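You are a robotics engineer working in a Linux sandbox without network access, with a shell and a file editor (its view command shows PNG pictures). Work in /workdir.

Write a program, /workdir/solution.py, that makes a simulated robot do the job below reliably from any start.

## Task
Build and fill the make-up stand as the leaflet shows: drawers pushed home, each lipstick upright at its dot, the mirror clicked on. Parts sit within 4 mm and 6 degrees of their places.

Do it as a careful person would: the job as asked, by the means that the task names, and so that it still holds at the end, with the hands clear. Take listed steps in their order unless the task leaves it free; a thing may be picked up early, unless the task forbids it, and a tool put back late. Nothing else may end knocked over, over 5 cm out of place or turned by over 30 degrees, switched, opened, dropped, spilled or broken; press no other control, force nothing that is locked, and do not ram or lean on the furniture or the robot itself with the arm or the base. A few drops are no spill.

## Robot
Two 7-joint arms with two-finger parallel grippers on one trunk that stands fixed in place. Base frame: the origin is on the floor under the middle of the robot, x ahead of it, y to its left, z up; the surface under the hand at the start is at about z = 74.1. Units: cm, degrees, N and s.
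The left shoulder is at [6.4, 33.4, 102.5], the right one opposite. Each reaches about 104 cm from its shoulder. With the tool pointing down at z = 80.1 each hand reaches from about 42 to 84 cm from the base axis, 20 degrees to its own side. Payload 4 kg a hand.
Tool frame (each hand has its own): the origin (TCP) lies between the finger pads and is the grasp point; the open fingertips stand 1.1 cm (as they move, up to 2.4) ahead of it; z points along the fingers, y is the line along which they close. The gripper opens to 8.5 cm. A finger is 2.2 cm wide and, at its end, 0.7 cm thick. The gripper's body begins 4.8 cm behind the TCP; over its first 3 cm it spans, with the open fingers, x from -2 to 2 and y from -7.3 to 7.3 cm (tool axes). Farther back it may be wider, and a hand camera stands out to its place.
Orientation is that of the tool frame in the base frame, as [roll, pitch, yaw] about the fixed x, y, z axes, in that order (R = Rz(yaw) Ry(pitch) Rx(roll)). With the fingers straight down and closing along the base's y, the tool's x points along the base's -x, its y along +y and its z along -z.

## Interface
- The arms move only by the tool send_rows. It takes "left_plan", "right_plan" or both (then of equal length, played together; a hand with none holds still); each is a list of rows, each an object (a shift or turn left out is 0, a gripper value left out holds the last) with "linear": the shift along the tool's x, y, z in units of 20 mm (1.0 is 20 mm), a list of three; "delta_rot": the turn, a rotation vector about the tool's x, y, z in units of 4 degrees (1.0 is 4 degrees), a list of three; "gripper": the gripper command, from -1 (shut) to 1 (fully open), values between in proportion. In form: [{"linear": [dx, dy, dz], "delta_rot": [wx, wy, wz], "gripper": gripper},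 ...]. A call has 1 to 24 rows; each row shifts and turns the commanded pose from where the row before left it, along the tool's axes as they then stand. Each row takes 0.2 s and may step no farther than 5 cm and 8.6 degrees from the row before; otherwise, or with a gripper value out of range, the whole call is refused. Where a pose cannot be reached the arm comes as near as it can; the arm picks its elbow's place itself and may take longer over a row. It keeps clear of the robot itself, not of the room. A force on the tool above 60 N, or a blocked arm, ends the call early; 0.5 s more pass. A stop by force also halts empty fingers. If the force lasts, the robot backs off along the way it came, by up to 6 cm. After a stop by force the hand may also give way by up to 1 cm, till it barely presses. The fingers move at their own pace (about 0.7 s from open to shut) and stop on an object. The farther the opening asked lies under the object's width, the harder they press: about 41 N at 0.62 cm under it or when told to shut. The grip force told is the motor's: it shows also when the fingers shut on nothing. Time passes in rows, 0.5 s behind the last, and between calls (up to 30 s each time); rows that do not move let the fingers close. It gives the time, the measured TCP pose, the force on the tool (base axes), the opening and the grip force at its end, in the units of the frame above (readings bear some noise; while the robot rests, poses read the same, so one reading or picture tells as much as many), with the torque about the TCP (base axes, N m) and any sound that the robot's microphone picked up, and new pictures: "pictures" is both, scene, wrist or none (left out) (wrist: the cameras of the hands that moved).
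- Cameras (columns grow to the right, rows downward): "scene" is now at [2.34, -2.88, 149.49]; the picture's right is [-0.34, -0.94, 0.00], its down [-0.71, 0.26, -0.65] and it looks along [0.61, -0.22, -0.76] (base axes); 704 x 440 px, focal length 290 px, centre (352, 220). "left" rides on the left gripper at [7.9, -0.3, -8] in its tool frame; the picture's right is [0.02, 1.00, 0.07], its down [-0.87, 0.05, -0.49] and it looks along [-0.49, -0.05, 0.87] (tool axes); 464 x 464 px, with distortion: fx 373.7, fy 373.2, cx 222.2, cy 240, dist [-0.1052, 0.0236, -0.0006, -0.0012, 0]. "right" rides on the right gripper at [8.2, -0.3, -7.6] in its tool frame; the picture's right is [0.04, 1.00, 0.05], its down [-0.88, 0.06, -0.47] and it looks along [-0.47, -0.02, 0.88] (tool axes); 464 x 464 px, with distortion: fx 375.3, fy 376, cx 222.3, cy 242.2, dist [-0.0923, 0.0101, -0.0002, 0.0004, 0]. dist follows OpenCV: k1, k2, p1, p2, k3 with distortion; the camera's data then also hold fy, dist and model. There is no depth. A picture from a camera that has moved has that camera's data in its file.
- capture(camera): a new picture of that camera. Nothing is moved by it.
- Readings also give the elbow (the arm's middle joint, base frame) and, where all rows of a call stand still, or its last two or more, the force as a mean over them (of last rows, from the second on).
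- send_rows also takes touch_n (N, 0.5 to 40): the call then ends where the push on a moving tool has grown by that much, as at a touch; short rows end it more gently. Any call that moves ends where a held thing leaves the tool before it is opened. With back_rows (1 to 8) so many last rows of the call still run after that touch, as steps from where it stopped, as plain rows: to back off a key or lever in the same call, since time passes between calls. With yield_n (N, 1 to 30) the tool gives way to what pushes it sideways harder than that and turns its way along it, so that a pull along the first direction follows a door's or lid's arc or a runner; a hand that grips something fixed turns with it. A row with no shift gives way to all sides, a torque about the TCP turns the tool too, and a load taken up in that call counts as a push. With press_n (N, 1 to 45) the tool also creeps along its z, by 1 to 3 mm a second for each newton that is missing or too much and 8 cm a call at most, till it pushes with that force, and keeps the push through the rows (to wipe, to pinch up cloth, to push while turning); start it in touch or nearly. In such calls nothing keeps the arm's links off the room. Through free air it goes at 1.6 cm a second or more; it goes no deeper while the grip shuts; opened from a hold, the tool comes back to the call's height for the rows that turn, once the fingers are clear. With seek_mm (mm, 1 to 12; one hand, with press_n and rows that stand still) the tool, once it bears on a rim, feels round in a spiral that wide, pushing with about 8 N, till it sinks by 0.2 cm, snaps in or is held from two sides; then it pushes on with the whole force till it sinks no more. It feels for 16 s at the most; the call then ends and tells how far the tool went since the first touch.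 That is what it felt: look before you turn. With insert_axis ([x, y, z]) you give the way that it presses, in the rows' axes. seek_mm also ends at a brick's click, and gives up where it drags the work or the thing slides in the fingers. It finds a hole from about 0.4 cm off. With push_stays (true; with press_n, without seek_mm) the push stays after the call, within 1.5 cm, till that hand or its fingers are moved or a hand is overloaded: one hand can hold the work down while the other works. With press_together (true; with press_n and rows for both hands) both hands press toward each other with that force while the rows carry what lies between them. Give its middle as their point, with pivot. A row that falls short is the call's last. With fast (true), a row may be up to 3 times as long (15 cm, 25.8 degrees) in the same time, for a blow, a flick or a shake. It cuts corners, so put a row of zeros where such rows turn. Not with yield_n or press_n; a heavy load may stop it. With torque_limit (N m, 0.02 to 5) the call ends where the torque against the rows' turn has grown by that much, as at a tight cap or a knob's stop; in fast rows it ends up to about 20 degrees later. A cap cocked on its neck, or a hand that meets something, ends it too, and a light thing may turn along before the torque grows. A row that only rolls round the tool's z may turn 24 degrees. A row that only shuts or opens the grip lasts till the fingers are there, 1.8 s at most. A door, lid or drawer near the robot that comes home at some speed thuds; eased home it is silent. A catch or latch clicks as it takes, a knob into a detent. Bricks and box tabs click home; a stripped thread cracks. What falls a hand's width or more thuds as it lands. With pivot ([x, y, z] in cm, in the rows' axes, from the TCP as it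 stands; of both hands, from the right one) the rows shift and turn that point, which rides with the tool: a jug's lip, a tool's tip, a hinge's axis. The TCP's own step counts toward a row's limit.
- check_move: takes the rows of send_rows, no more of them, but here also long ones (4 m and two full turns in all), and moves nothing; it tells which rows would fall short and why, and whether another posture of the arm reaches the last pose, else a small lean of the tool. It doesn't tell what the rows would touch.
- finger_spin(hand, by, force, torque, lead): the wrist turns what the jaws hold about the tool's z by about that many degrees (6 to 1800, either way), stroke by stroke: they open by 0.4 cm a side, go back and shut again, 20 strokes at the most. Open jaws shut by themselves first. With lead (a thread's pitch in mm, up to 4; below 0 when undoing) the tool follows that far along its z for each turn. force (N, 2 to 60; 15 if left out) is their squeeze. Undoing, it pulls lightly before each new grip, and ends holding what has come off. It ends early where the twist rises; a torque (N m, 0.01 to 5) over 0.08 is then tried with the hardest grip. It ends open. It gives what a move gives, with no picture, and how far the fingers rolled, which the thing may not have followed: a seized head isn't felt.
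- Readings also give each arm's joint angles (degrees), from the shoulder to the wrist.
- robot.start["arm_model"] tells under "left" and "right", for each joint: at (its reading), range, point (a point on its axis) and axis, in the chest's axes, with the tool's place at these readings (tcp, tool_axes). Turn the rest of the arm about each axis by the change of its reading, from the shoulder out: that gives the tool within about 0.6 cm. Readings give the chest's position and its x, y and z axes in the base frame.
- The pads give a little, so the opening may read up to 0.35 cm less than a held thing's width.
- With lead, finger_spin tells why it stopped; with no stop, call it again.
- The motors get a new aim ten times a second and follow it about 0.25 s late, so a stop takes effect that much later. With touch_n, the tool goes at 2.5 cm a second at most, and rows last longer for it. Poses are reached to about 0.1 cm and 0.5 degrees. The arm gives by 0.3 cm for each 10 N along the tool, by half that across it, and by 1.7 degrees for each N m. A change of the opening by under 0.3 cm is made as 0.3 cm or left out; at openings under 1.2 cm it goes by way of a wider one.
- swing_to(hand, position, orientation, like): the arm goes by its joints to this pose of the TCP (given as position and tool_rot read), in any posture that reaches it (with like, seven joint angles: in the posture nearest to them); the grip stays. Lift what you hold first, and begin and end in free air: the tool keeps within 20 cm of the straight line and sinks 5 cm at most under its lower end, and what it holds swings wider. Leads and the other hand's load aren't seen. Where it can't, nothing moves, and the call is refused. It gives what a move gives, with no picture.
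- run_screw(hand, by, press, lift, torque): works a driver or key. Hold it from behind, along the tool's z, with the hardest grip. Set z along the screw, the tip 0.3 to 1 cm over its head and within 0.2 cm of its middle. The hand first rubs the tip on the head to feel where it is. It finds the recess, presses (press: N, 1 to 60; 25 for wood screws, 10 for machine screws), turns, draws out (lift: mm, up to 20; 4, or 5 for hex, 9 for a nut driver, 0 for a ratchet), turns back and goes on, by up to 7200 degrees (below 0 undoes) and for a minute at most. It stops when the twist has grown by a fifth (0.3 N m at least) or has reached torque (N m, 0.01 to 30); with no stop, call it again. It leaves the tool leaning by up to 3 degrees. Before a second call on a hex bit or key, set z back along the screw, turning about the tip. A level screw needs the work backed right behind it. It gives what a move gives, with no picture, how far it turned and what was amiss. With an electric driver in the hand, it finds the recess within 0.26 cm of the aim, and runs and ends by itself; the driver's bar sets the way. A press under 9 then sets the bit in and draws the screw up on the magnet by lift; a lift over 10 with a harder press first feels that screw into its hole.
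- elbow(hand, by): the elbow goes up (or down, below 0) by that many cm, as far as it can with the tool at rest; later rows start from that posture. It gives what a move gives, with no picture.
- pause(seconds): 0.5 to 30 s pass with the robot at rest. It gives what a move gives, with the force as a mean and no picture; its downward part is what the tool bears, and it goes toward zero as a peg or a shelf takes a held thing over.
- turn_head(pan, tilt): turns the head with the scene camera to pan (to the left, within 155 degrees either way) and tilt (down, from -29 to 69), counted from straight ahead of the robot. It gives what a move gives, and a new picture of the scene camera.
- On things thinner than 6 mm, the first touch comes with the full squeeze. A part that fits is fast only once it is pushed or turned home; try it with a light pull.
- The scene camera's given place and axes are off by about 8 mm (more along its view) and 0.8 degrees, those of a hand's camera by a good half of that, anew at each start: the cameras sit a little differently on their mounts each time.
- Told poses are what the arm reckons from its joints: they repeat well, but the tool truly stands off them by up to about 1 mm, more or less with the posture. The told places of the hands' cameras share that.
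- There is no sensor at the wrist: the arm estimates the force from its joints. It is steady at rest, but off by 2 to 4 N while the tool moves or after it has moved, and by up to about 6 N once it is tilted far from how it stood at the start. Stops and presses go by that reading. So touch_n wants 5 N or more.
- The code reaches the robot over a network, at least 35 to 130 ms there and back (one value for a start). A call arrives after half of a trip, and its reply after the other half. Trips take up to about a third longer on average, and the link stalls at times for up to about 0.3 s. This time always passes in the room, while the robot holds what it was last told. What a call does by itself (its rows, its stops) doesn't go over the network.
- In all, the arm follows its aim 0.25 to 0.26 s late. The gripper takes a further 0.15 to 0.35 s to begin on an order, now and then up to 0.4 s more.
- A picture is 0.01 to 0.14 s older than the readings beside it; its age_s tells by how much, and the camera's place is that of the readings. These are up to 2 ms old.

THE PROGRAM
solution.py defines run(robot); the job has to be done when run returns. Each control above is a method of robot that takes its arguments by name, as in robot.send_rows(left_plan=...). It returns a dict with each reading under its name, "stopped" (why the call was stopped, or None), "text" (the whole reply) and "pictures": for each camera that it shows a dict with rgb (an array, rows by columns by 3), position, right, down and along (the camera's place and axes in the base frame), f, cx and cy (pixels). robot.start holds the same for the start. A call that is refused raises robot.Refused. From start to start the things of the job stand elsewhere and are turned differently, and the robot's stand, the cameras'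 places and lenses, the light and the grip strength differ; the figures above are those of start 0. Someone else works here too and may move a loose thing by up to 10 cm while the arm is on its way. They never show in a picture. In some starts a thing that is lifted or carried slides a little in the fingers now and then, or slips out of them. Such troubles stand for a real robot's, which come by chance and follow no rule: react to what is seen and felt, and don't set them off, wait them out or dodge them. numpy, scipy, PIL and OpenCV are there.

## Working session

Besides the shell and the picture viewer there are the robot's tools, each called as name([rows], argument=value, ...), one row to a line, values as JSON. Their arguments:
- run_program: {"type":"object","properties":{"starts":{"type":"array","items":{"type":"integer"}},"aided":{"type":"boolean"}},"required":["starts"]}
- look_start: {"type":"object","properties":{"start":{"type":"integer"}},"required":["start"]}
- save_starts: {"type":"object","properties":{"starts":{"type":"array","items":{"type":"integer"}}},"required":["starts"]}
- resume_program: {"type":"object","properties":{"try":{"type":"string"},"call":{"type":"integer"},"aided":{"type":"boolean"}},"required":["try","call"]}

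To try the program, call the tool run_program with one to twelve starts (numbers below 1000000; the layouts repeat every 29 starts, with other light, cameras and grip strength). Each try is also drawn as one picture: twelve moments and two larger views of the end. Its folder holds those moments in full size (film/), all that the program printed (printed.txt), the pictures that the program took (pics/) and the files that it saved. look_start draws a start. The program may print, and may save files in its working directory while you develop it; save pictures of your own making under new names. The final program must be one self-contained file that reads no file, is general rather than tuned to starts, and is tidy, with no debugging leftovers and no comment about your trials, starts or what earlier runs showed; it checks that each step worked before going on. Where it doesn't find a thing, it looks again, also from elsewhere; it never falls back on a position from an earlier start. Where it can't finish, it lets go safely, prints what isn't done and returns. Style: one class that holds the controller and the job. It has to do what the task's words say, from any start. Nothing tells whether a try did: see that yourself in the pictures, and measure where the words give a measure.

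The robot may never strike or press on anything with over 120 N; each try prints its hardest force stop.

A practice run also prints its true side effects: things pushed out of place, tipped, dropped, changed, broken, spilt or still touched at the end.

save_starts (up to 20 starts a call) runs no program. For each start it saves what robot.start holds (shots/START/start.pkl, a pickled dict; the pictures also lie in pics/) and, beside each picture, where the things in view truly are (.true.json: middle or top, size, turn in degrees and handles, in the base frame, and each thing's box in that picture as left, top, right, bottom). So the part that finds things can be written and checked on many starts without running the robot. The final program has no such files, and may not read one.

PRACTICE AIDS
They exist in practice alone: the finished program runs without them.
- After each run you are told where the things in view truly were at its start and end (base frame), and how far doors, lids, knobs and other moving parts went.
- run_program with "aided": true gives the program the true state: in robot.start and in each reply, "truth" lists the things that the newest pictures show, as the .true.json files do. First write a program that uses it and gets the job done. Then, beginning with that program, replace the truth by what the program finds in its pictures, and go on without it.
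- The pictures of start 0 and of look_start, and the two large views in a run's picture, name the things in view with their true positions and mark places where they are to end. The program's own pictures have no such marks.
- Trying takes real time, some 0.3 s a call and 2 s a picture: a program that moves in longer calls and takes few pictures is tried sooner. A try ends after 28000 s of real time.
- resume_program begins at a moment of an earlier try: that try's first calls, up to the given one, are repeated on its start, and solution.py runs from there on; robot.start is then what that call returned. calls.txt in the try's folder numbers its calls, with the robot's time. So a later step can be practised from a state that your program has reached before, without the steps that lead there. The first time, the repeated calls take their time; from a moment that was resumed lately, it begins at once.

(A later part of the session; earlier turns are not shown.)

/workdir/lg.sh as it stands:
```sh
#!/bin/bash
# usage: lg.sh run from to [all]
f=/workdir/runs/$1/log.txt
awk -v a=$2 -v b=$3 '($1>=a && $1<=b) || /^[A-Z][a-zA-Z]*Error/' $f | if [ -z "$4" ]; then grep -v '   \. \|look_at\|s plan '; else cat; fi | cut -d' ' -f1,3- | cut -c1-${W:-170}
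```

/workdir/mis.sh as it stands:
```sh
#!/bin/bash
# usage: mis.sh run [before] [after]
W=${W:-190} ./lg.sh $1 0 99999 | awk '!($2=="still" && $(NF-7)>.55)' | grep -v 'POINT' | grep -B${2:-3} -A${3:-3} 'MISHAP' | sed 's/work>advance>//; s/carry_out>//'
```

run_program(starts=[161,160,163,164,165,167,168,169])

```text
start 161: the program ran to its end; ended at 1867 s after 1166 calls; force stops 0; side effects: none; picture: runs/065_start161/film.png
truly, at the start (base frame, cm): make-up stand base middle [61.3, -10.0, 74.3], turned 24.0 degrees; upright panel middle [56.5, 31.0, 77.6], turned 73.0 degrees; upright panel middle [55.3, 27.4, 77.6], turned 73.0 degrees; upright panel middle [54.2, 23.7, 77.6], turned 73.0 degrees; white back panel middle [57.6, 34.7, 77.2], turned 163.0 degrees; pink drawer middle [45.7, 12.0, 76.3], turned -92.0 degrees; pink drawer middle [66.2, 11.8, 76.3], turned -102.0 degrees; top deck middle [79.6, -43.3, 75.4], turned -168.0 degrees; ruby lipstick middle [63.7, -44.3, 77.1], turned -81.0 degrees; rose lipstick middle [41.8, -21.7, 77.1], turned 178.0 degrees; coral lipstick middle [43.7, -63.6, 77.1], turned 72.0 degrees; plum lipstick middle [49.0, -41.3, 77.1], turned 110.0 degrees; cocoa lipstick middle [58.4, -23.9, 77.1], turned -116.0 degrees; onyx lipstick middle [57.6, -33.7, 77.1], turned 171.0 degrees; black powder brush middle [41.8, -29.0, 80.5], turned -134.0 degrees; teal shadow brush middle [41.6, -33.4, 79.7], turned -7.0 degrees
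truly, at the end (base frame, cm): make-up stand base middle [60.9, -9.5, 74.3], turned 25.0 degrees; upright panel middle [50.6, -14.2, 77.8], turned 25.0 degrees; upright panel middle [60.9, -9.5, 77.8], turned 25.0 degrees; upright panel middle [71.2, -4.7, 77.8], turned 25.0 degrees; white back panel middle [58.3, -3.8, 77.3], turned 25.0 degrees; top deck middle [60.7, -9.1, 82.3], turned 25.0 degrees; ruby lipstick middle [53.1, -13.1, 85.3], turned -41.0 degrees; rose lipstick middle [56.2, -11.6, 85.3], turned 143.0 degrees; coral lipstick middle [59.3, -10.2, 85.3], turned 135.0 degrees; plum lipstick middle [62.5, -8.6, 85.3], turned 167.0 degrees; black powder brush middle [50.1, -9.0, 87.9], turned -64.0 degrees; teal shadow brush middle [63.7, -2.7, 87.1], turned 47.0 degrees; teal shadow brush middle [54.0, -7.2, 87.1], turned 42.0 degrees; black powder brush middle [67.5, -0.9, 87.9], turned -16.0 degrees; gold mirror stem middle [58.8, -5.0, 85.4], turned 114.0 degrees; round mirror middle [58.8, -5.0, 92.8], turned 115.0 degrees
Mishap: the upright does not go in.
Mishap: stopped in row 1 (left hand): the held thing left the tool.
Mishap: stopped in row 6 (right hand): the held thing left the tool.
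The stand is built and filled.
calls 1166 real 1842

start 160: the program ran to its end; ended at 2983 s after 1410 calls; force stops 0; side effects: mu wall on the floor; mu back on the floor; picture: runs/065_start160/film.png
truly, at the start (base frame, cm): make-up stand base middle [64.8, -19.9, 74.3], turned -21.0 degrees; upright panel middle [78.5, 17.1, 77.5], turned 31.0 degrees; upright panel middle [75.3, 15.1, 77.5], turned 31.0 degrees; upright panel middle [72.1, 13.2, 77.5], turned 31.0 degrees; white back panel middle [81.5, 16.7, 77.1], turned 120.0 degrees; pink drawer middle [56.2, -0.9, 76.3], turned -115.0 degrees; pink drawer middle [83.1, -3.1, 76.3], turned -134.0 degrees; top deck middle [72.5, -59.1, 75.4], turned -85.0 degrees; ruby lipstick middle [53.3, -34.2, 77.0], turned 24.0 degrees; rose lipstick middle [52.8, -53.2, 77.0], turned 93.0 degrees; coral lipstick middle [60.6, -55.4, 77.0], turned 49.0 degrees; plum lipstick middle [51.3, -56.3, 77.0], turned -59.0 degrees; cocoa lipstick middle [49.0, -39.3, 77.0], turned -14.0 degrees; onyx lipstick middle [67.4, -40.2, 77.0], turned -20.0 degrees; black powder brush middle [41.1, -40.7, 80.3], turned -59.0 degrees; teal shadow brush middle [37.7, -58.9, 79.6], turned -154.0 degrees
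truly, at the end (base frame, cm): make-up stand base middle [61.6, -14.2, 74.3], turned -169.0 degrees; upright panel middle [39.5, 57.7, 0.1], turned 151.0 degrees; upright panel middle [50.9, -16.3, 77.7], turned 11.0 degrees; upright panel middle [72.4, -12.3, 77.7], turned -170.0 degrees; white back panel middle [4.8, 59.3, 0.0], turned -151.0 degrees; pink drawer middle [82.1, -35.9, 76.3], turned 154.0 degrees; pink drawer middle [83.1, -3.1, 76.3], turned -134.0 degrees; top deck middle [72.5, -59.1, 75.4], turned -85.0 degrees; ruby lipstick middle [53.3, -34.2, 77.0], turned 24.0 degrees; rose lipstick middle [52.8, -53.2, 77.0], turned 93.0 degrees; coral lipstick middle [60.6, -55.4, 77.0], turned 49.0 degrees; plum lipstick middle [51.3, -56.3, 77.0], turned -59.0 degrees; cocoa lipstick middle [49.0, -39.3, 77.0], turned -14.0 degrees; onyx lipstick middle [67.4, -40.2, 77.0], turned -20.0 degrees; black powder brush middle [41.1, -40.7, 80.3], turned -59.0 degrees; teal shadow brush middle [37.7, -58.9, 79.6], turned -154.0 degrees
Mishap: the fingers did not close on the upright.
Mishap: the upright is nowhere to be seen.
Mishap: the upright is nowhere to be seen.
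Mishap: the upright is nowhere to be seen.
Mishap: the upright is nowhere to be seen.
Mishap: the upright is nowhere to be seen.
Mishap: the upright is nowhere to be seen.
Mishap: the upright is nowhere to be seen.
Mishap: the upright is nowhere to be seen.
Not done: upright, 16 more.
calls 1410 real 4041

start 163: the program ran to its end; ended at 1323 s after 795 calls; force stops 0; side effects: none; picture: runs/065_start163/film.png
truly, at the start (base frame, cm): make-up stand base middle [71.5, 5.4, 74.7], turned 117.0 degrees; upright panel middle [64.3, 42.9, 78.0], turned 77.0 degrees; upright panel middle [63.4, 39.2, 78.0], turned 77.0 degrees; upright panel middle [62.6, 36.9, 78.0], turned 75.0 degrees; white back panel middle [65.2, 46.7, 77.6], turned -13.0 degrees; pink drawer middle [55.6, 23.8, 76.7], turned -103.0 degrees; pink drawer middle [74.8, 28.0, 76.7], turned -97.0 degrees; top deck middle [88.5, -18.2, 75.8], turned -136.0 degrees; ruby lipstick middle [61.4, -11.8, 77.5], turned -66.0 degrees; rose lipstick middle [72.8, -14.6, 77.5], turned 93.0 degrees; coral lipstick middle [78.5, -35.9, 77.5], turned -32.0 degrees; plum lipstick middle [64.7, -22.8, 77.5], turned -172.0 degrees; cocoa lipstick middle [73.4, -34.6, 77.5], turned -154.0 degrees; onyx lipstick middle [73.4, -27.8, 77.5], turned -88.0 degrees; black powder brush middle [58.7, -18.5, 80.9], turned -162.0 degrees; teal shadow brush middle [59.5, -37.8, 80.1], turned 124.0 degrees
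truly, at the end (base frame, cm): make-up stand base middle [59.5, 5.4, 74.7], turned -94.0 degrees; upright panel middle [58.8, -6.0, 78.2], turned -94.0 degrees; upright panel middle [60.6, 16.8, 78.2], turned 86.0 degrees; upright panel middle [59.7, 5.4, 78.2], turned 86.0 degrees; white back panel middle [65.9, 4.9, 77.7], turned -94.0 degrees; pink drawer middle [58.4, -0.2, 78.0], turned -94.0 degrees; pink drawer middle [59.3, 11.2, 78.0], turned -94.0 degrees; top deck middle [60.1, 5.4, 82.8], turned -94.0 degrees; ruby lipstick middle [60.4, 14.1, 85.7], turned -56.0 degrees; rose lipstick middle [60.1, 10.6, 85.7], turned 119.0 degrees; coral lipstick middle [59.9, 7.1, 85.7], turned 38.0 degrees; plum lipstick middle [59.7, 3.7, 85.7], turned -132.0 degrees; cocoa lipstick middle [59.4, 0.2, 85.7], turned -99.0 degrees; onyx lipstick middle [59.1, -3.3, 85.7], turned -63.0 degrees; black powder brush middle [65.5, 14.7, 88.3], turned -166.0 degrees; teal shadow brush middle [64.3, -0.3, 87.5], turned 166.0 degrees
The stand is built and filled.
calls 795 real 1289

start 164: the program ran to its end; ended at 1653 s after 1011 calls; force stops 0; side effects: none; picture: runs/065_start164/film.png
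truly, at the start (base frame, cm): make-up stand base middle [64.2, -19.7, 74.5], turned -103.0 degrees; upright panel middle [72.7, 22.1, 77.7], turned 52.0 degrees; upright panel middle [70.2, 21.0, 77.7], turned 52.0 degrees; upright panel middle [67.9, 18.0, 77.7], turned 52.0 degrees; white back panel middle [75.0, 27.0, 77.3], turned 142.0 degrees; pink drawer middle [56.8, 7.7, 76.4], turned -19.0 degrees; pink drawer middle [74.7, 1.5, 76.4], turned -106.0 degrees; top deck middle [88.0, -40.4, 75.6], turned -159.0 degrees; ruby lipstick middle [50.5, -69.9, 77.3], turned 50.0 degrees; rose lipstick middle [41.2, -55.8, 77.3], turned -19.0 degrees; coral lipstick middle [52.2, -23.2, 77.3], turned 127.0 degrees; plum lipstick middle [61.8, -41.8, 77.3], turned 28.0 degrees; cocoa lipstick middle [67.0, -42.2, 77.3], turned -169.0 degrees; onyx lipstick middle [54.0, -50.4, 77.3], turned -25.0 degrees; black powder brush middle [46.4, -27.5, 80.6], turned 113.0 degrees; teal shadow brush middle [44.6, -31.3, 79.8], turned -27.0 degrees
truly, at the end (base frame, cm): make-up stand base middle [61.5, -16.9, 74.5], turned -132.0 degrees; upright panel middle [61.6, -17.0, 77.9], turned 49.0 degrees; upright panel middle [54.1, -25.4, 77.9], turned 49.0 degrees; upright panel middle [69.1, -8.6, 77.9], turned 48.0 degrees; pink drawer middle [57.3, -20.7, 77.8], turned -132.0 degrees; pink drawer middle [64.7, -12.2, 77.8], turned -132.0 degrees; top deck middle [61.9, -17.2, 82.5], turned -132.0 degrees; ruby lipstick middle [67.5, -10.7, 85.4], turned 129.0 degrees; rose lipstick middle [65.2, -13.2, 85.4], turned 30.0 degrees; coral lipstick middle [62.8, -15.8, 85.4], turned 146.0 degrees; plum lipstick middle [60.5, -18.4, 85.4], turned 80.0 degrees; cocoa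 lipstick middle [58.3, -20.9, 85.4], turned -151.0 degrees; onyx lipstick middle [56.0, -23.4, 85.4], turned 8.0 degrees; black powder brush middle [71.7, -13.2, 87.9], turned -34.0 degrees; teal shadow brush middle [61.8, -24.3, 87.2], turned 7.0 degrees; teal shadow brush middle [68.9, -16.3, 87.2], turned -29.0 degrees
Mishap: stopped in row 8 (right hand): the held thing left the tool.
Mishap: stopped in row 7 (right hand): the held thing left the tool.
Mishap: the deck is not where it was.
The stand is built and filled.
calls 1011 real 1654

start 165: the program ran to its end; ended at 1185 s after 725 calls; force stops 0; side effects: none; picture: runs/065_start165/film.png
truly, at the start (base frame, cm): make-up stand base middle [56.9, 1.9, 75.2], turned -152.0 degrees; upright panel middle [53.9, 44.8, 78.4], turned 119.0 degrees; upright panel middle [55.8, 41.6, 78.4], turned 119.0 degrees; upright panel middle [57.6, 38.3, 78.4], turned 119.0 degrees; white back panel middle [52.1, 48.1, 78.0], turned 29.0 degrees; pink drawer middle [46.4, 18.9, 77.2], turned -123.0 degrees; pink drawer middle [63.4, 22.3, 77.2], turned 95.0 degrees; top deck middle [82.2, -13.0, 76.3], turned 17.0 degrees; ruby lipstick middle [59.8, -13.9, 78.0], turned -53.0 degrees; rose lipstick middle [58.6, -19.8, 78.0], turned -61.0 degrees; coral lipstick middle [68.4, -51.2, 78.0], turned -146.0 degrees; plum lipstick middle [56.9, -34.7, 78.0], turned -58.0 degrees; cocoa lipstick middle [56.0, -12.4, 78.0], turned 167.0 degrees; onyx lipstick middle [74.7, -31.0, 78.0], turned -76.0 degrees; black powder brush middle [46.4, -17.4, 81.2], turned 127.0 degrees; teal shadow brush middle [50.8, -35.6, 80.5], turned -90.0 degrees
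truly, at the end (base frame, cm): make-up stand base middle [57.0, 1.8, 75.2], turned -153.0 degrees; upright panel middle [47.2, -3.3, 78.6], turned 28.0 degrees; upright panel middle [57.0, 1.8, 78.6], turned 28.0 degrees; upright panel middle [66.9, 6.9, 78.6], turned 27.0 degrees; pink drawer middle [51.9, -0.1, 78.5], turned -152.0 degrees; pink drawer middle [61.6, 5.0, 78.5], turned -153.0 degrees; top deck middle [57.2, 1.4, 83.1], turned -153.0 degrees; ruby lipstick middle [64.5, 5.6, 85.9], turned -41.0 degrees; rose lipstick middle [61.5, 4.0, 85.9], turned -50.0 degrees; coral lipstick middle [58.6, 2.5, 85.9], turned -104.0 degrees; plum lipstick middle [55.6, 0.9, 85.9], turned -15.0 degrees; cocoa lipstick middle [52.5, -0.6, 85.9], turned -137.0 degrees; onyx lipstick middle [49.6, -2.2, 85.9], turned -49.0 degrees; black powder brush middle [51.0, -6.8, 88.5], turned -176.0 degrees; teal shadow brush middle [54.6, -4.9, 87.7], turned -2.0 degrees; teal shadow brush middle [63.9, -0.2, 87.7], turned 121.0 degrees
The stand is built and filled.
calls 725 real 1200

start 167: the program ran to its end; ended at 2297 s after 1507 calls; force stops 0; side effects: none; picture: runs/065_start167/film.png
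truly, at the start (base frame, cm): make-up stand base middle [57.9, -9.9, 74.2], turned -30.0 degrees; upright panel middle [66.7, 33.9, 77.5], turned 81.0 degrees; upright panel middle [66.5, 27.9, 77.5], turned 82.0 degrees; upright panel middle [65.9, 24.0, 77.5], turned 82.0 degrees; white back panel middle [66.6, 36.0, 77.1], turned 172.0 degrees; pink drawer middle [58.8, 8.3, 76.2], turned -88.0 degrees; pink drawer middle [74.0, 7.2, 76.2], turned 170.0 degrees; top deck middle [71.6, -38.0, 75.3], turned 159.0 degrees; ruby lipstick middle [52.2, -41.9, 77.1], turned 173.0 degrees; rose lipstick middle [52.9, -24.6, 77.1], turned -117.0 degrees; coral lipstick middle [54.0, -33.5, 77.1], turned -134.0 degrees; plum lipstick middle [49.9, -50.1, 77.1], turned -165.0 degrees; cocoa lipstick middle [49.9, -27.9, 77.1], turned -44.0 degrees; onyx lipstick middle [70.9, -53.7, 77.1], turned 174.0 degrees; black powder brush middle [42.1, -31.1, 80.5], turned 49.0 degrees; teal shadow brush middle [42.4, -35.5, 79.7], turned -105.0 degrees
truly, at the end (base frame, cm): make-up stand base middle [55.1, -0.2, 74.2], turned -87.0 degrees; upright panel middle [55.3, -0.2, 77.8], turned 93.0 degrees; upright panel middle [55.9, -11.9, 77.8], turned -86.0 degrees; upright panel middle [54.7, 11.5, 77.8], turned 93.0 degrees; pink drawer middle [54.1, 5.5, 77.6], turned -87.0 degrees; pink drawer middle [54.8, -6.2, 77.6], turned -87.0 degrees; top deck middle [55.7, -0.2, 82.5], turned -87.0 degrees; ruby lipstick middle [54.9, 8.8, 85.5], turned -139.0 degrees; rose lipstick middle [55.1, 5.2, 85.5], turned -129.0 degrees; coral lipstick middle [55.3, 1.6, 85.5], turned -101.0 degrees; plum lipstick middle [55.5, -1.9, 85.5], turned -118.0 degrees; cocoa lipstick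 middle [55.7, -5.6, 85.5], turned 19.0 degrees; onyx lipstick middle [55.9, -9.1, 85.5], turned -1.0 degrees; black powder brush middle [60.0, 10.0, 88.2], turned 82.0 degrees; teal shadow brush middle [60.2, 5.7, 87.4], turned -84.0 degrees; teal shadow brush middle [60.8, -5.4, 87.4], turned -150.0 degrees
Mishap: the fingers met something on their way to the upright.
Mishap: stopped in row 3 (left hand): the held thing left the tool.
Mishap: the upright is not where it was.
Mishap: the upright is not in its place.
Mishap: the upright is not where it was.
Mishap: no hand can put the upright aside.
Mishap: no hand can put the upright aside.
Mishap: no hand can put the upright aside.
Mishap: stopped in row 4 (right hand): the held thing left the tool.
The stand is built and filled.
calls 1507 real 2265

start 168: the program ran to its end; ended at 1177 s after 711 calls; force stops 0; side effects: none; picture: runs/065_start168/film.png
truly, at the start (base frame, cm): make-up stand base middle [70.6, -3.5, 74.0], turned 88.0 degrees; upright panel middle [75.2, 38.7, 77.1], turned 84.0 degrees; upright panel middle [74.8, 35.0, 77.1], turned 84.0 degrees; upright panel middle [74.4, 31.3, 77.1], turned 84.0 degrees; white back panel middle [74.9, 41.0, 76.7], turned 174.0 degrees; pink drawer middle [57.8, 17.4, 75.9], turned -106.0 degrees; pink drawer middle [78.8, 17.6, 75.9], turned -102.0 degrees; top deck middle [82.9, -34.1, 75.0], turned -82.0 degrees; ruby lipstick middle [66.8, -30.1, 76.7], turned -83.0 degrees; rose lipstick middle [57.2, -14.2, 76.7], turned 103.0 degrees; coral lipstick middle [70.1, -34.6, 76.7], turned 67.0 degrees; plum lipstick middle [53.9, -19.5, 76.7], turned -173.0 degrees; cocoa lipstick middle [61.2, -43.6, 76.7], turned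 -30.0 degrees; onyx lipstick middle [63.7, -57.9, 76.7], turned -138.0 degrees; black powder brush middle [53.9, -24.0, 79.9], turned -60.0 degrees; teal shadow brush middle [53.9, -28.2, 79.2], turned 35.0 degrees
truly, at the end (base frame, cm): make-up stand base middle [61.8, -4.1, 74.0], turned -166.0 degrees; upright panel middle [72.5, -1.5, 77.3], turned 14.0 degrees; upright panel middle [51.2, -6.9, 77.3], turned -165.0 degrees; upright panel middle [61.8, -4.2, 77.3], turned -166.0 degrees; pink drawer middle [56.4, -4.7, 77.2], turned -166.0 degrees; pink drawer middle [67.0, -2.1, 77.2], turned -166.0 degrees; top deck middle [61.9, -4.6, 81.7], turned -166.0 degrees; ruby lipstick middle [69.9, -2.3, 84.5], turned -54.0 degrees; rose lipstick middle [66.7, -3.1, 84.5], turned 13.0 degrees; coral lipstick middle [63.5, -3.9, 84.5], turned 95.0 degrees; plum lipstick middle [60.2, -4.8, 84.5], turned 112.0 degrees; cocoa lipstick middle [57.0, -5.6, 84.5], turned -30.0 degrees; onyx lipstick middle [53.7, -6.3, 84.5], turned -92.0 degrees; black powder brush middle [54.0, -11.2, 87.1], turned -31.0 degrees; teal shadow brush middle [68.0, -7.6, 86.3], turned 4.0 degrees; teal shadow brush middle [58.0, -10.2, 86.3], turned -121.0 degrees
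The stand is built and filled.
calls 711 real 1245

start 169: the program ran to its end; ended at 1482 s after 918 calls; force stops 0; side effects: none; picture: runs/065_start169/film.png
truly, at the start (base frame, cm): make-up stand base middle [54.5, 14.9, 74.1], turned -175.0 degrees; upright panel middle [58.2, 58.5, 77.2], turned 120.0 degrees; upright panel middle [62.2, 54.8, 77.2], turned 123.0 degrees; upright panel middle [64.2, 51.7, 77.2], turned 123.0 degrees; white back panel middle [58.2, 61.1, 76.8], turned -147.0 degrees; pink drawer middle [46.1, 31.0, 76.0], turned -102.0 degrees; pink drawer middle [62.6, 33.0, 76.0], turned -72.0 degrees; top deck middle [78.7, -13.7, 75.1], turned 90.0 degrees; ruby lipstick middle [62.8, -33.6, 76.7], turned 159.0 degrees; rose lipstick middle [60.8, -3.3, 76.7], turned -72.0 degrees; coral lipstick middle [66.8, -28.5, 76.7], turned -25.0 degrees; plum lipstick middle [53.8, -3.8, 76.7], turned -46.0 degrees; cocoa lipstick middle [62.5, -16.7, 76.7], turned 137.0 degrees; onyx lipstick middle [60.6, -21.5, 76.7], turned 111.0 degrees; black powder brush middle [45.3, -3.6, 80.0], turned 77.0 degrees; teal shadow brush middle [45.8, -7.7, 79.2], turned -153.0 degrees
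truly, at the end (base frame, cm): make-up stand base middle [54.4, 14.9, 74.1], turned -175.0 degrees; upright panel middle [65.3, 15.8, 77.4], turned 5.0 degrees; upright panel middle [43.6, 13.8, 77.4], turned 5.0 degrees; upright panel middle [54.5, 14.8, 77.4], turned 5.0 degrees; pink drawer middle [49.0, 15.1, 77.2], turned -175.0 degrees; pink drawer middle [59.8, 16.0, 77.2], turned -175.0 degrees; top deck middle [54.5, 14.4, 81.8], turned -175.0 degrees; ruby lipstick middle [62.8, 15.5, 84.6], turned -13.0 degrees; rose lipstick middle [59.4, 15.1, 84.6], turned -66.0 degrees; coral lipstick middle [56.1, 14.8, 84.6], turned 26.0 degrees; plum lipstick middle [52.8, 14.5, 84.6], turned -11.0 degrees; cocoa lipstick middle [49.6, 14.2, 84.6], turned 143.0 degrees; onyx lipstick middle [46.2, 13.9, 84.6], turned 146.0 degrees; black powder brush middle [64.1, 10.9, 87.1], turned -162.0 degrees; teal shadow brush middle [49.8, 9.5, 86.4], turned -177.0 degrees; teal shadow brush middle [60.1, 10.5, 86.4], turned 64.0 degrees
Mishap: stopped in row 8 (right hand): the held thing left the tool.
Mishap: stopped in row 6 (left hand): the held thing left the tool.
The stand is built and filled.
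calls 918 real 1476
```

```bash
cd /workdir && ./mis.sh 065_start160 25 12 | cut -c1-220 | head -150
```

```text
74 PLACED upright [-0.04 -0.01 -0.09 -1.14 0.2 0.25]
74 jobs [14, 14, 10, 24, 10, 26, 10, 26, 28, 16, 14, 14, 16, 28, 16, 16, 17, 17, 8, 14]
74 stand 1391 stay 133.63 best 107.06 41.85 [64.74 -20 73.75 0 0 -20.8] [61.74 -14 73.75 0 0 -170.8]
74 ASIDE drawer [81.61 -36.82 73.75 0 0 154.5]
82 measure drawer 0.85 [0 0.01 0.01 0.12 0.02 0]
88 ELBOW right [20 60 37 52 -36 68 22] [7 57 0 51 -1 64 6]
96 measure drawer 0.78 [0 0 0.07 -0.15 0.09 0.17] [0.03 0.01 0.01 -0.04 0.07 0.06]
102 DRAG right 0 24 24
110 measure upright 0.73 [0.09 0.02 0 0.13 -0.17 -0.01]
119 TANGLED left [-6 11.5 13.1 86.9 -2.6 82.1 18.9] [47.63 -8.03 92.05 -156.6 22.1 -157.7]
202 travel fault left 30 [43.9 43.99 108.35 180 0.1 0.3] [47.63 -8.03 92.05 -156.6 22.1 -157.7]
203 TANGLED left [-6 11.5 13.1 86.9 -2.6 82.1 18.9] [42.98 -12.07 88.24 -130.3 -14.8 -95.2]
286 travel fault left 30 [43.9 43.99 108.35 180 0.1 0.3] [42.98 -12.07 88.24 -130.3 -14.8 -95.2]
287 TANGLED left [-6 11.5 13.1 86.9 -2.6 82.1 18.9] [49.97 -6.1 92.97 179.1 28.9 152.1]
370 travel fault left 30 [43.9 43.99 108.35 180 0.1 0.3] [49.97 -6.1 92.97 179.1 28.9 152.1]
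374 measure upright 0.66 [0.02 0.07 0.04 -0.23 0.04 -0.42] base 0.79 [-0.1 0.21 0.01 0.08 -0.02 1.37] [0.03 0.07 0.08 -0.05 0.03 0.02]
376 CHOSEN upright left [0 0 5.2] -10 2.62 2.10 left [0 0 5.2] -10 0.80 3.10 meet None cost 3.43
381 measure upright 0.86 [0.23 -0.1 0 0.08 0.08 1.27]
399 measure upright 0.69 [0 0.08 -0.06 0.05 -0.02 0.02] base 0.86 [0.11 -0.03 0 -0.02 0.04 -0.12] [0 -0.02 -0.01 0.09 -0.03 0.02]
402 short upright 0.05
404 measure upright 0.77 [0.02 0.12 -0.08 0.4 -0.25 -0.03] base 0.81 [0 0.02 0 -0.04 0.02 0.11] [-0.02 -0.03 0 0.1 -0.04 0.01]
408 measure upright 0.80 [-0.09 0.02 0.05 0.4 0.8 0.36] base 0.86 [0.02 0.02 0 0.02 -0.01 -0.01] [-0.02 -0.04 -0.02 0.1 -0.05 0]
408 PLACED upright [0.01 -0.05 -0.06 -0.23 -0.27 0.62]
408 CHOSEN upright left [0 0 5.2] -20 6.83 1.30 left [0 0 5.2] -20 1.16 3.10 meet None cost 7.99
413 measure upright 0.89 [-0.03 0.11 0.01 0.03 -0.11 2.33]
418 MISHAP the fingers did not close on the upright fetch>grasp
462 measure base 0.75 [0.14 -0.02 -0.04 -0.03 0.07 -0.05] [-0.02 0.02 0.07 -0.13 -0.03 0.07] [-0.06 -0.04 -0.11 -0.02 -0.11 -0.09] [0.05 0.01 0.11 -0.05 0.05 0.08]
462 still back panel 0.14 310.22 [-0.04 -0.43 0.02 -0.62 0.02 -0.37]
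470 measure back panel 0.16 [-0.18 0.26 -0.07 -2.85 -0.43 4.26] [0 0.02 0 -0.05 0.02 0]
470 still upright 0.23 134.82 [-0.46 -0.23 0.03 0.41 -0.75 2.33]
475 measure upright 0.24 [0.32 -0.11 -0.01 -0.23 0.58 1.33] [0 0 0 0 -0.01 0]
478 likeliest back panel 0.20 59 [101.81 16.04 74.42]
478 likeliest back panel 0.34 59 [72.45 9.65 73.96]
480 likeliest back panel 0.19 59 [86.63 16.26 74.47]
480 likeliest back panel 0.34 59 [72.45 9.65 73.99]
484 likeliest back panel 0.17 59 [91.79 10.98 74.3]
484 likeliest back panel 0.30 59 [96.07 6.06 75.58]
508 likeliest back panel 0.40 59 [31.67 -64.06 73.56]
508 likeliest back panel 0.34 59 [72.45 9.64 74.02]
508 REFOUND back panel [31.67 -64.06 74.24 22.2 -2.1 76.5]
521 likeliest upright 0.26 59 [75.24 18.07 72.21]
521 likeliest upright 0.23 59 [77.01 13.05 73.51]
524 ELBOW left [49 44 30 88 25 30 -138] [32 42 0 87 55 40 -160]
530 likeliest upright 0.23 59 [75.28 18.23 72.3]
530 likeliest upright 0.24 59 [77.83 13.65 73.55]
532 likeliest upright 0.24 59 [75.27 18.44 72.85]
532 likeliest upright 0.24 59 [78.8 14.25 73.44]
556 likeliest upright 0.35 59 [32.33 -60.92 73.54]
556 likeliest upright 0.27 59 [78.01 13.79 73.58]
563 likeliest upright 0.24 59 [36.35 -55.23 74.7]
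563 likeliest upright 0.27 59 [78.01 13.79 73.58]
586 likeliest upright 0.29 59 [35.17 -49.72 73.93]
586 likeliest upright 0.23 59 [74.44 20.31 74.18]
593 MISHAP the upright is nowhere to be seen take_stock>find_again>find
627 measure base 0.81 [-0.01 -0.01 0.01 -0.06 0.16 -0.07] [0.01 0 -0.02 0.03 0 0.11] [0.03 -0.01 -0.07 0.05 -0.05 -0.08] [0.04 -0.01 -0.07 0.04 -0.05 -0.08]
627 still back panel 0.52 69.29 [0.01 -0.55 0 -1.06 0.02 -0.75]
635 measure back panel 0.29 [-0.07 -0.71 -0.04 -1.35 2.06 0.49] [-0.08 -0.04 -0.01 0.07 -0.14 0.03]
640 ELBOW right [11 35 62 83 -54 73 13] [-24 26 0 81 -19 57 -11]
647 ELBOW left [-9 34 -34 94 36 40 47] [13 29 0 95 4 34 73]
650 likeliest upright 0.27 59 [76.52 12.7 73.63]
650 likeliest upright 0.29 59 [74.22 17.68 74.29]
655 likeliest upright 0.25 59 [68.77 13.96 73.27]
655 likeliest upright 0.24 59 [77.49 13.4 73.61]
657 likeliest upright 0.25 59 [77.87 13.21 73]
657 likeliest upright 0.24 59 [78.24 13.96 73.72]
681 likeliest upright 0.30 59 [32.58 -60.01 74.24]
681 likeliest upright 0.27 59 [76.9 12.95 73.65]
688 likeliest upright 0.32 59 [30.02 -69.78 72.82]
688 likeliest upright 0.27 59 [76.9 12.95 73.65]
711 likeliest upright 0.33 59 [30.56 -67.6 72.86]
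711 likeliest upright 0.24 59 [76.98 14.9 75.58]
718 MISHAP the upright is nowhere to be seen take_stock>find_again>find
753 measure base 0.81 [-0.04 0.02 0.03 -0.02 0.09 -0.04] [0.02 -0.05 0.02 0.03 0.03 0.03] [0 0.01 -0.1 0.06 0.01 -0.1] [0.02 -0.05 0.01 0.04 0.03 0.05]
761 likeliest upright 0.29 59 [77.8 13.57 73.61]
761 likeliest upright 0.30 59 [77.02 13.01 73.57]
763 likeliest upright 0.27 59 [78.04 13.71 73.36]
763 likeliest upright 0.30 59 [78.04 13.72 73.61]
765 likeliest upright 0.29 59 [79.4 14.67 73.6]
765 likeliest upright 0.27 59 [73.06 21.69 75.96]
789 likeliest upright 0.30 59 [32.46 -60.37 74.46]
789 likeliest upright 0.29 59 [77.87 13.16 73.07]
796 likeliest upright 0.34 59 [30.56 -67.85 73]
796 likeliest upright 0.29 59 [77.87 13.16 73.07]
819 likeliest upright 0.32 59 [30.41 -67.75 72.68]
819 likeliest upright 0.27 59 [77.76 13.47 73.29]
821 ELBOW right [0 38 58 91 -14 69 42] [-35 29 0 90 18 69 12]
827 MISHAP the upright is nowhere to be seen take_stock>find_again>find
863 ELBOW left [6 54 -41 48 6 70 -27] [20 49 0 49 -30 73 -10]
865 measure base 0.81 [-0.07 0.02 0.08 -0.14 -0.04 -0.07] [0.05 -0.03 0.01 0.02 0.07 0.06] [0.09 -0.12 -0.14 0.26 0.11 -0.08] [-0.03 0.02 0.01 0.03 -0.01 -0.01]
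876 likeliest upright 0.29 59 [74.95 18.14 72.97]
876 likeliest upright 0.28 59 [78.05 13.73 73.73]
881 likeliest upright 0.27 59 [77.27 13.09 73.61]
881 likeliest upright 0.28 59 [78.08 13.72 73.74]
883 likeliest upright 0.23 59 [77.83 13.16 73.1]
883 likeliest upright 0.26 59 [77.84 13.55 73.67]
907 likeliest upright 0.28 59 [36.58 -41.96 74.02]
907 likeliest upright 0.27 59 [78.08 13.66 73.68]
915 likeliest upright 0.34 59 [31.92 -62.41 73.23]
915 likeliest upright 0.27 59 [78.08 13.66 73.68]
937 likeliest upright 0.34 59 [32.02 -62.25 73.19]
937 likeliest upright 0.26 59 [77.99 13.67 73.57]
944 MISHAP the upright is nowhere to be seen take_stock>find_again>find
979 measure base 0.81 [0.02 0 -0.01 0.04 0.08 -0.03] [0.02 0 0.01 -0.01 -0.02 0.02] [0 0.02 -0.09 0.07 0.02 -0.1] [0.01 0 0 -0.01 -0.02 0.03]
988 likeliest upright 0.31 59 [77.94 13.76 73.76]
988 likeliest upright 0.26 59 [76.16 12.48 73.66]
993 likeliest upright 0.27 59 [78.56 14.12 73.66]
993 likeliest upright 0.30 59 [79.21 14.62 73.73]
995 likeliest upright 0.26 59 [76.98 12.7 73.04]
995 likeliest upright 0.30 59 [77.57 13.32 73.48]
1020 likeliest upright 0.33 59 [32.27 -62.26 73.47]
1020 likeliest upright 0.28 59 [78.05 13.8 73.69]
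1026 ELBOW right [-22 44 63 82 -36 93 19] [-56 33 0 81 -6 81 -11]
1028 likeliest upright 0.34 59 [30.16 -68.7 72.69]
1028 likeliest upright 0.28 59 [78.05 13.8 73.69]
1051 likeliest upright 0.33 59 [30.26 -69.93 73.54]
1051 likeliest upright 0.27 59 [77.1 12.89 73.33]
1058 MISHAP the upright is nowhere to be seen take_stock>find_again>find
1093 measure base 0.80 [-0.01 0 -0.02 0.04 0.09 -0.01] [0.01 -0.02 -0.01 0.01 -0.02 0.02] [0.02 0.03 -0.12 0.09 0.04 -0.07] [0 -0.01 -0.02 0.01 -0.01 0.02]
1101 likeliest upright 0.29 59 [75.45 18.49 72.8]
1101 likeliest upright 0.26 59 [78.87 14.15 73.37]
1103 likeliest upright 0.28 59 [75.46 18.47 72.81]
1103 likeliest upright 0.27 59 [78.85 14.21 73.49]
1105 likeliest upright 0.30 59 [77.84 13.61 73.44]
1105 likeliest upright 0.29 59 [78.15 13.82 73.6]
1129 likeliest upright 0.30 59 [31.91 -60.83 74.02]
1129 likeliest upright 0.25 59 [78.85 14.22 73.33]
1136 likeliest upright 0.34 59 [30.63 -67.87 73.15]
1136 likeliest upright 0.25 59 [78.85 14.22 73.33]
1159 likeliest upright 0.32 59 [30.47 -69.33 73.63]
1159 likeliest upright 0.28 59 [77.77 13.55 73.38]
1166 MISHAP the upright is nowhere to be seen take_stock>find_again>find
1202 ELBOW left [6 54 -40 47 6 70 -26] [20 49 0 49 -30 73 -10]
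1204 measure base 0.81 [-0.07 0.01 0.04 -0.09 -0.07 -0.07] [0.03 -0.02 -0.01 0.02 0.03 0.05] [0.07 -0.11 -0.14 0.25 0.09 -0.05] [-0.05 0.04 0.01 0.01 -0.05 -0.05]
1212 likeliest upright 0.26 59 [75.22 18.32 72.34]
1212 likeliest upright 0.27 59 [77.84 13.69 73.75]
1217 likeliest upright 0.25 59 [68.94 14.12 73.75]
1217 likeliest upright 0.24 59 [77.65 13.55 73.76]
1223 likeliest upright 0.25 59 [74.94 18.25 73.08]
1223 likeliest upright 0.24 59 [76.82 12.67 73.31]
1247 likeliest upright 0.28 59 [30.01 -71.96 73.85]
1247 likeliest upright 0.29 59 [74.36 17.81 74.05]
1255 likeliest upright 0.28 59 [30.01 -71.96 73.85]
1255 likeliest upright 0.28 59 [74.35 17.8 74.1]
1278 likeliest upright 0.27 59 [30.12 -59.23 74.02]
1278 likeliest upright 0.28 59 [74.31 17.76 74.27]
1282 ELBOW right [41 35 54 65 -54 73 2] [14 29 0 64 -20 61 -16]
1289 MISHAP the upright is nowhere to be seen take_stock>find_again>find
1326 measure base 0.82 [0.03 0 -0.01 0.03 0.07 -0.04] [0.02 0.01 0.01 -0.03 -0.02 0.01] [0.01 0.02 -0.11 0.08 0.06 -0.11] [0.01 0.01 -0.01 -0.03 -0.02 0.03]
1335 likeliest upright 0.28 59 [77 12.8 73.17]
1335 likeliest upright 0.29 59 [77.76 13.75 73.93]
```

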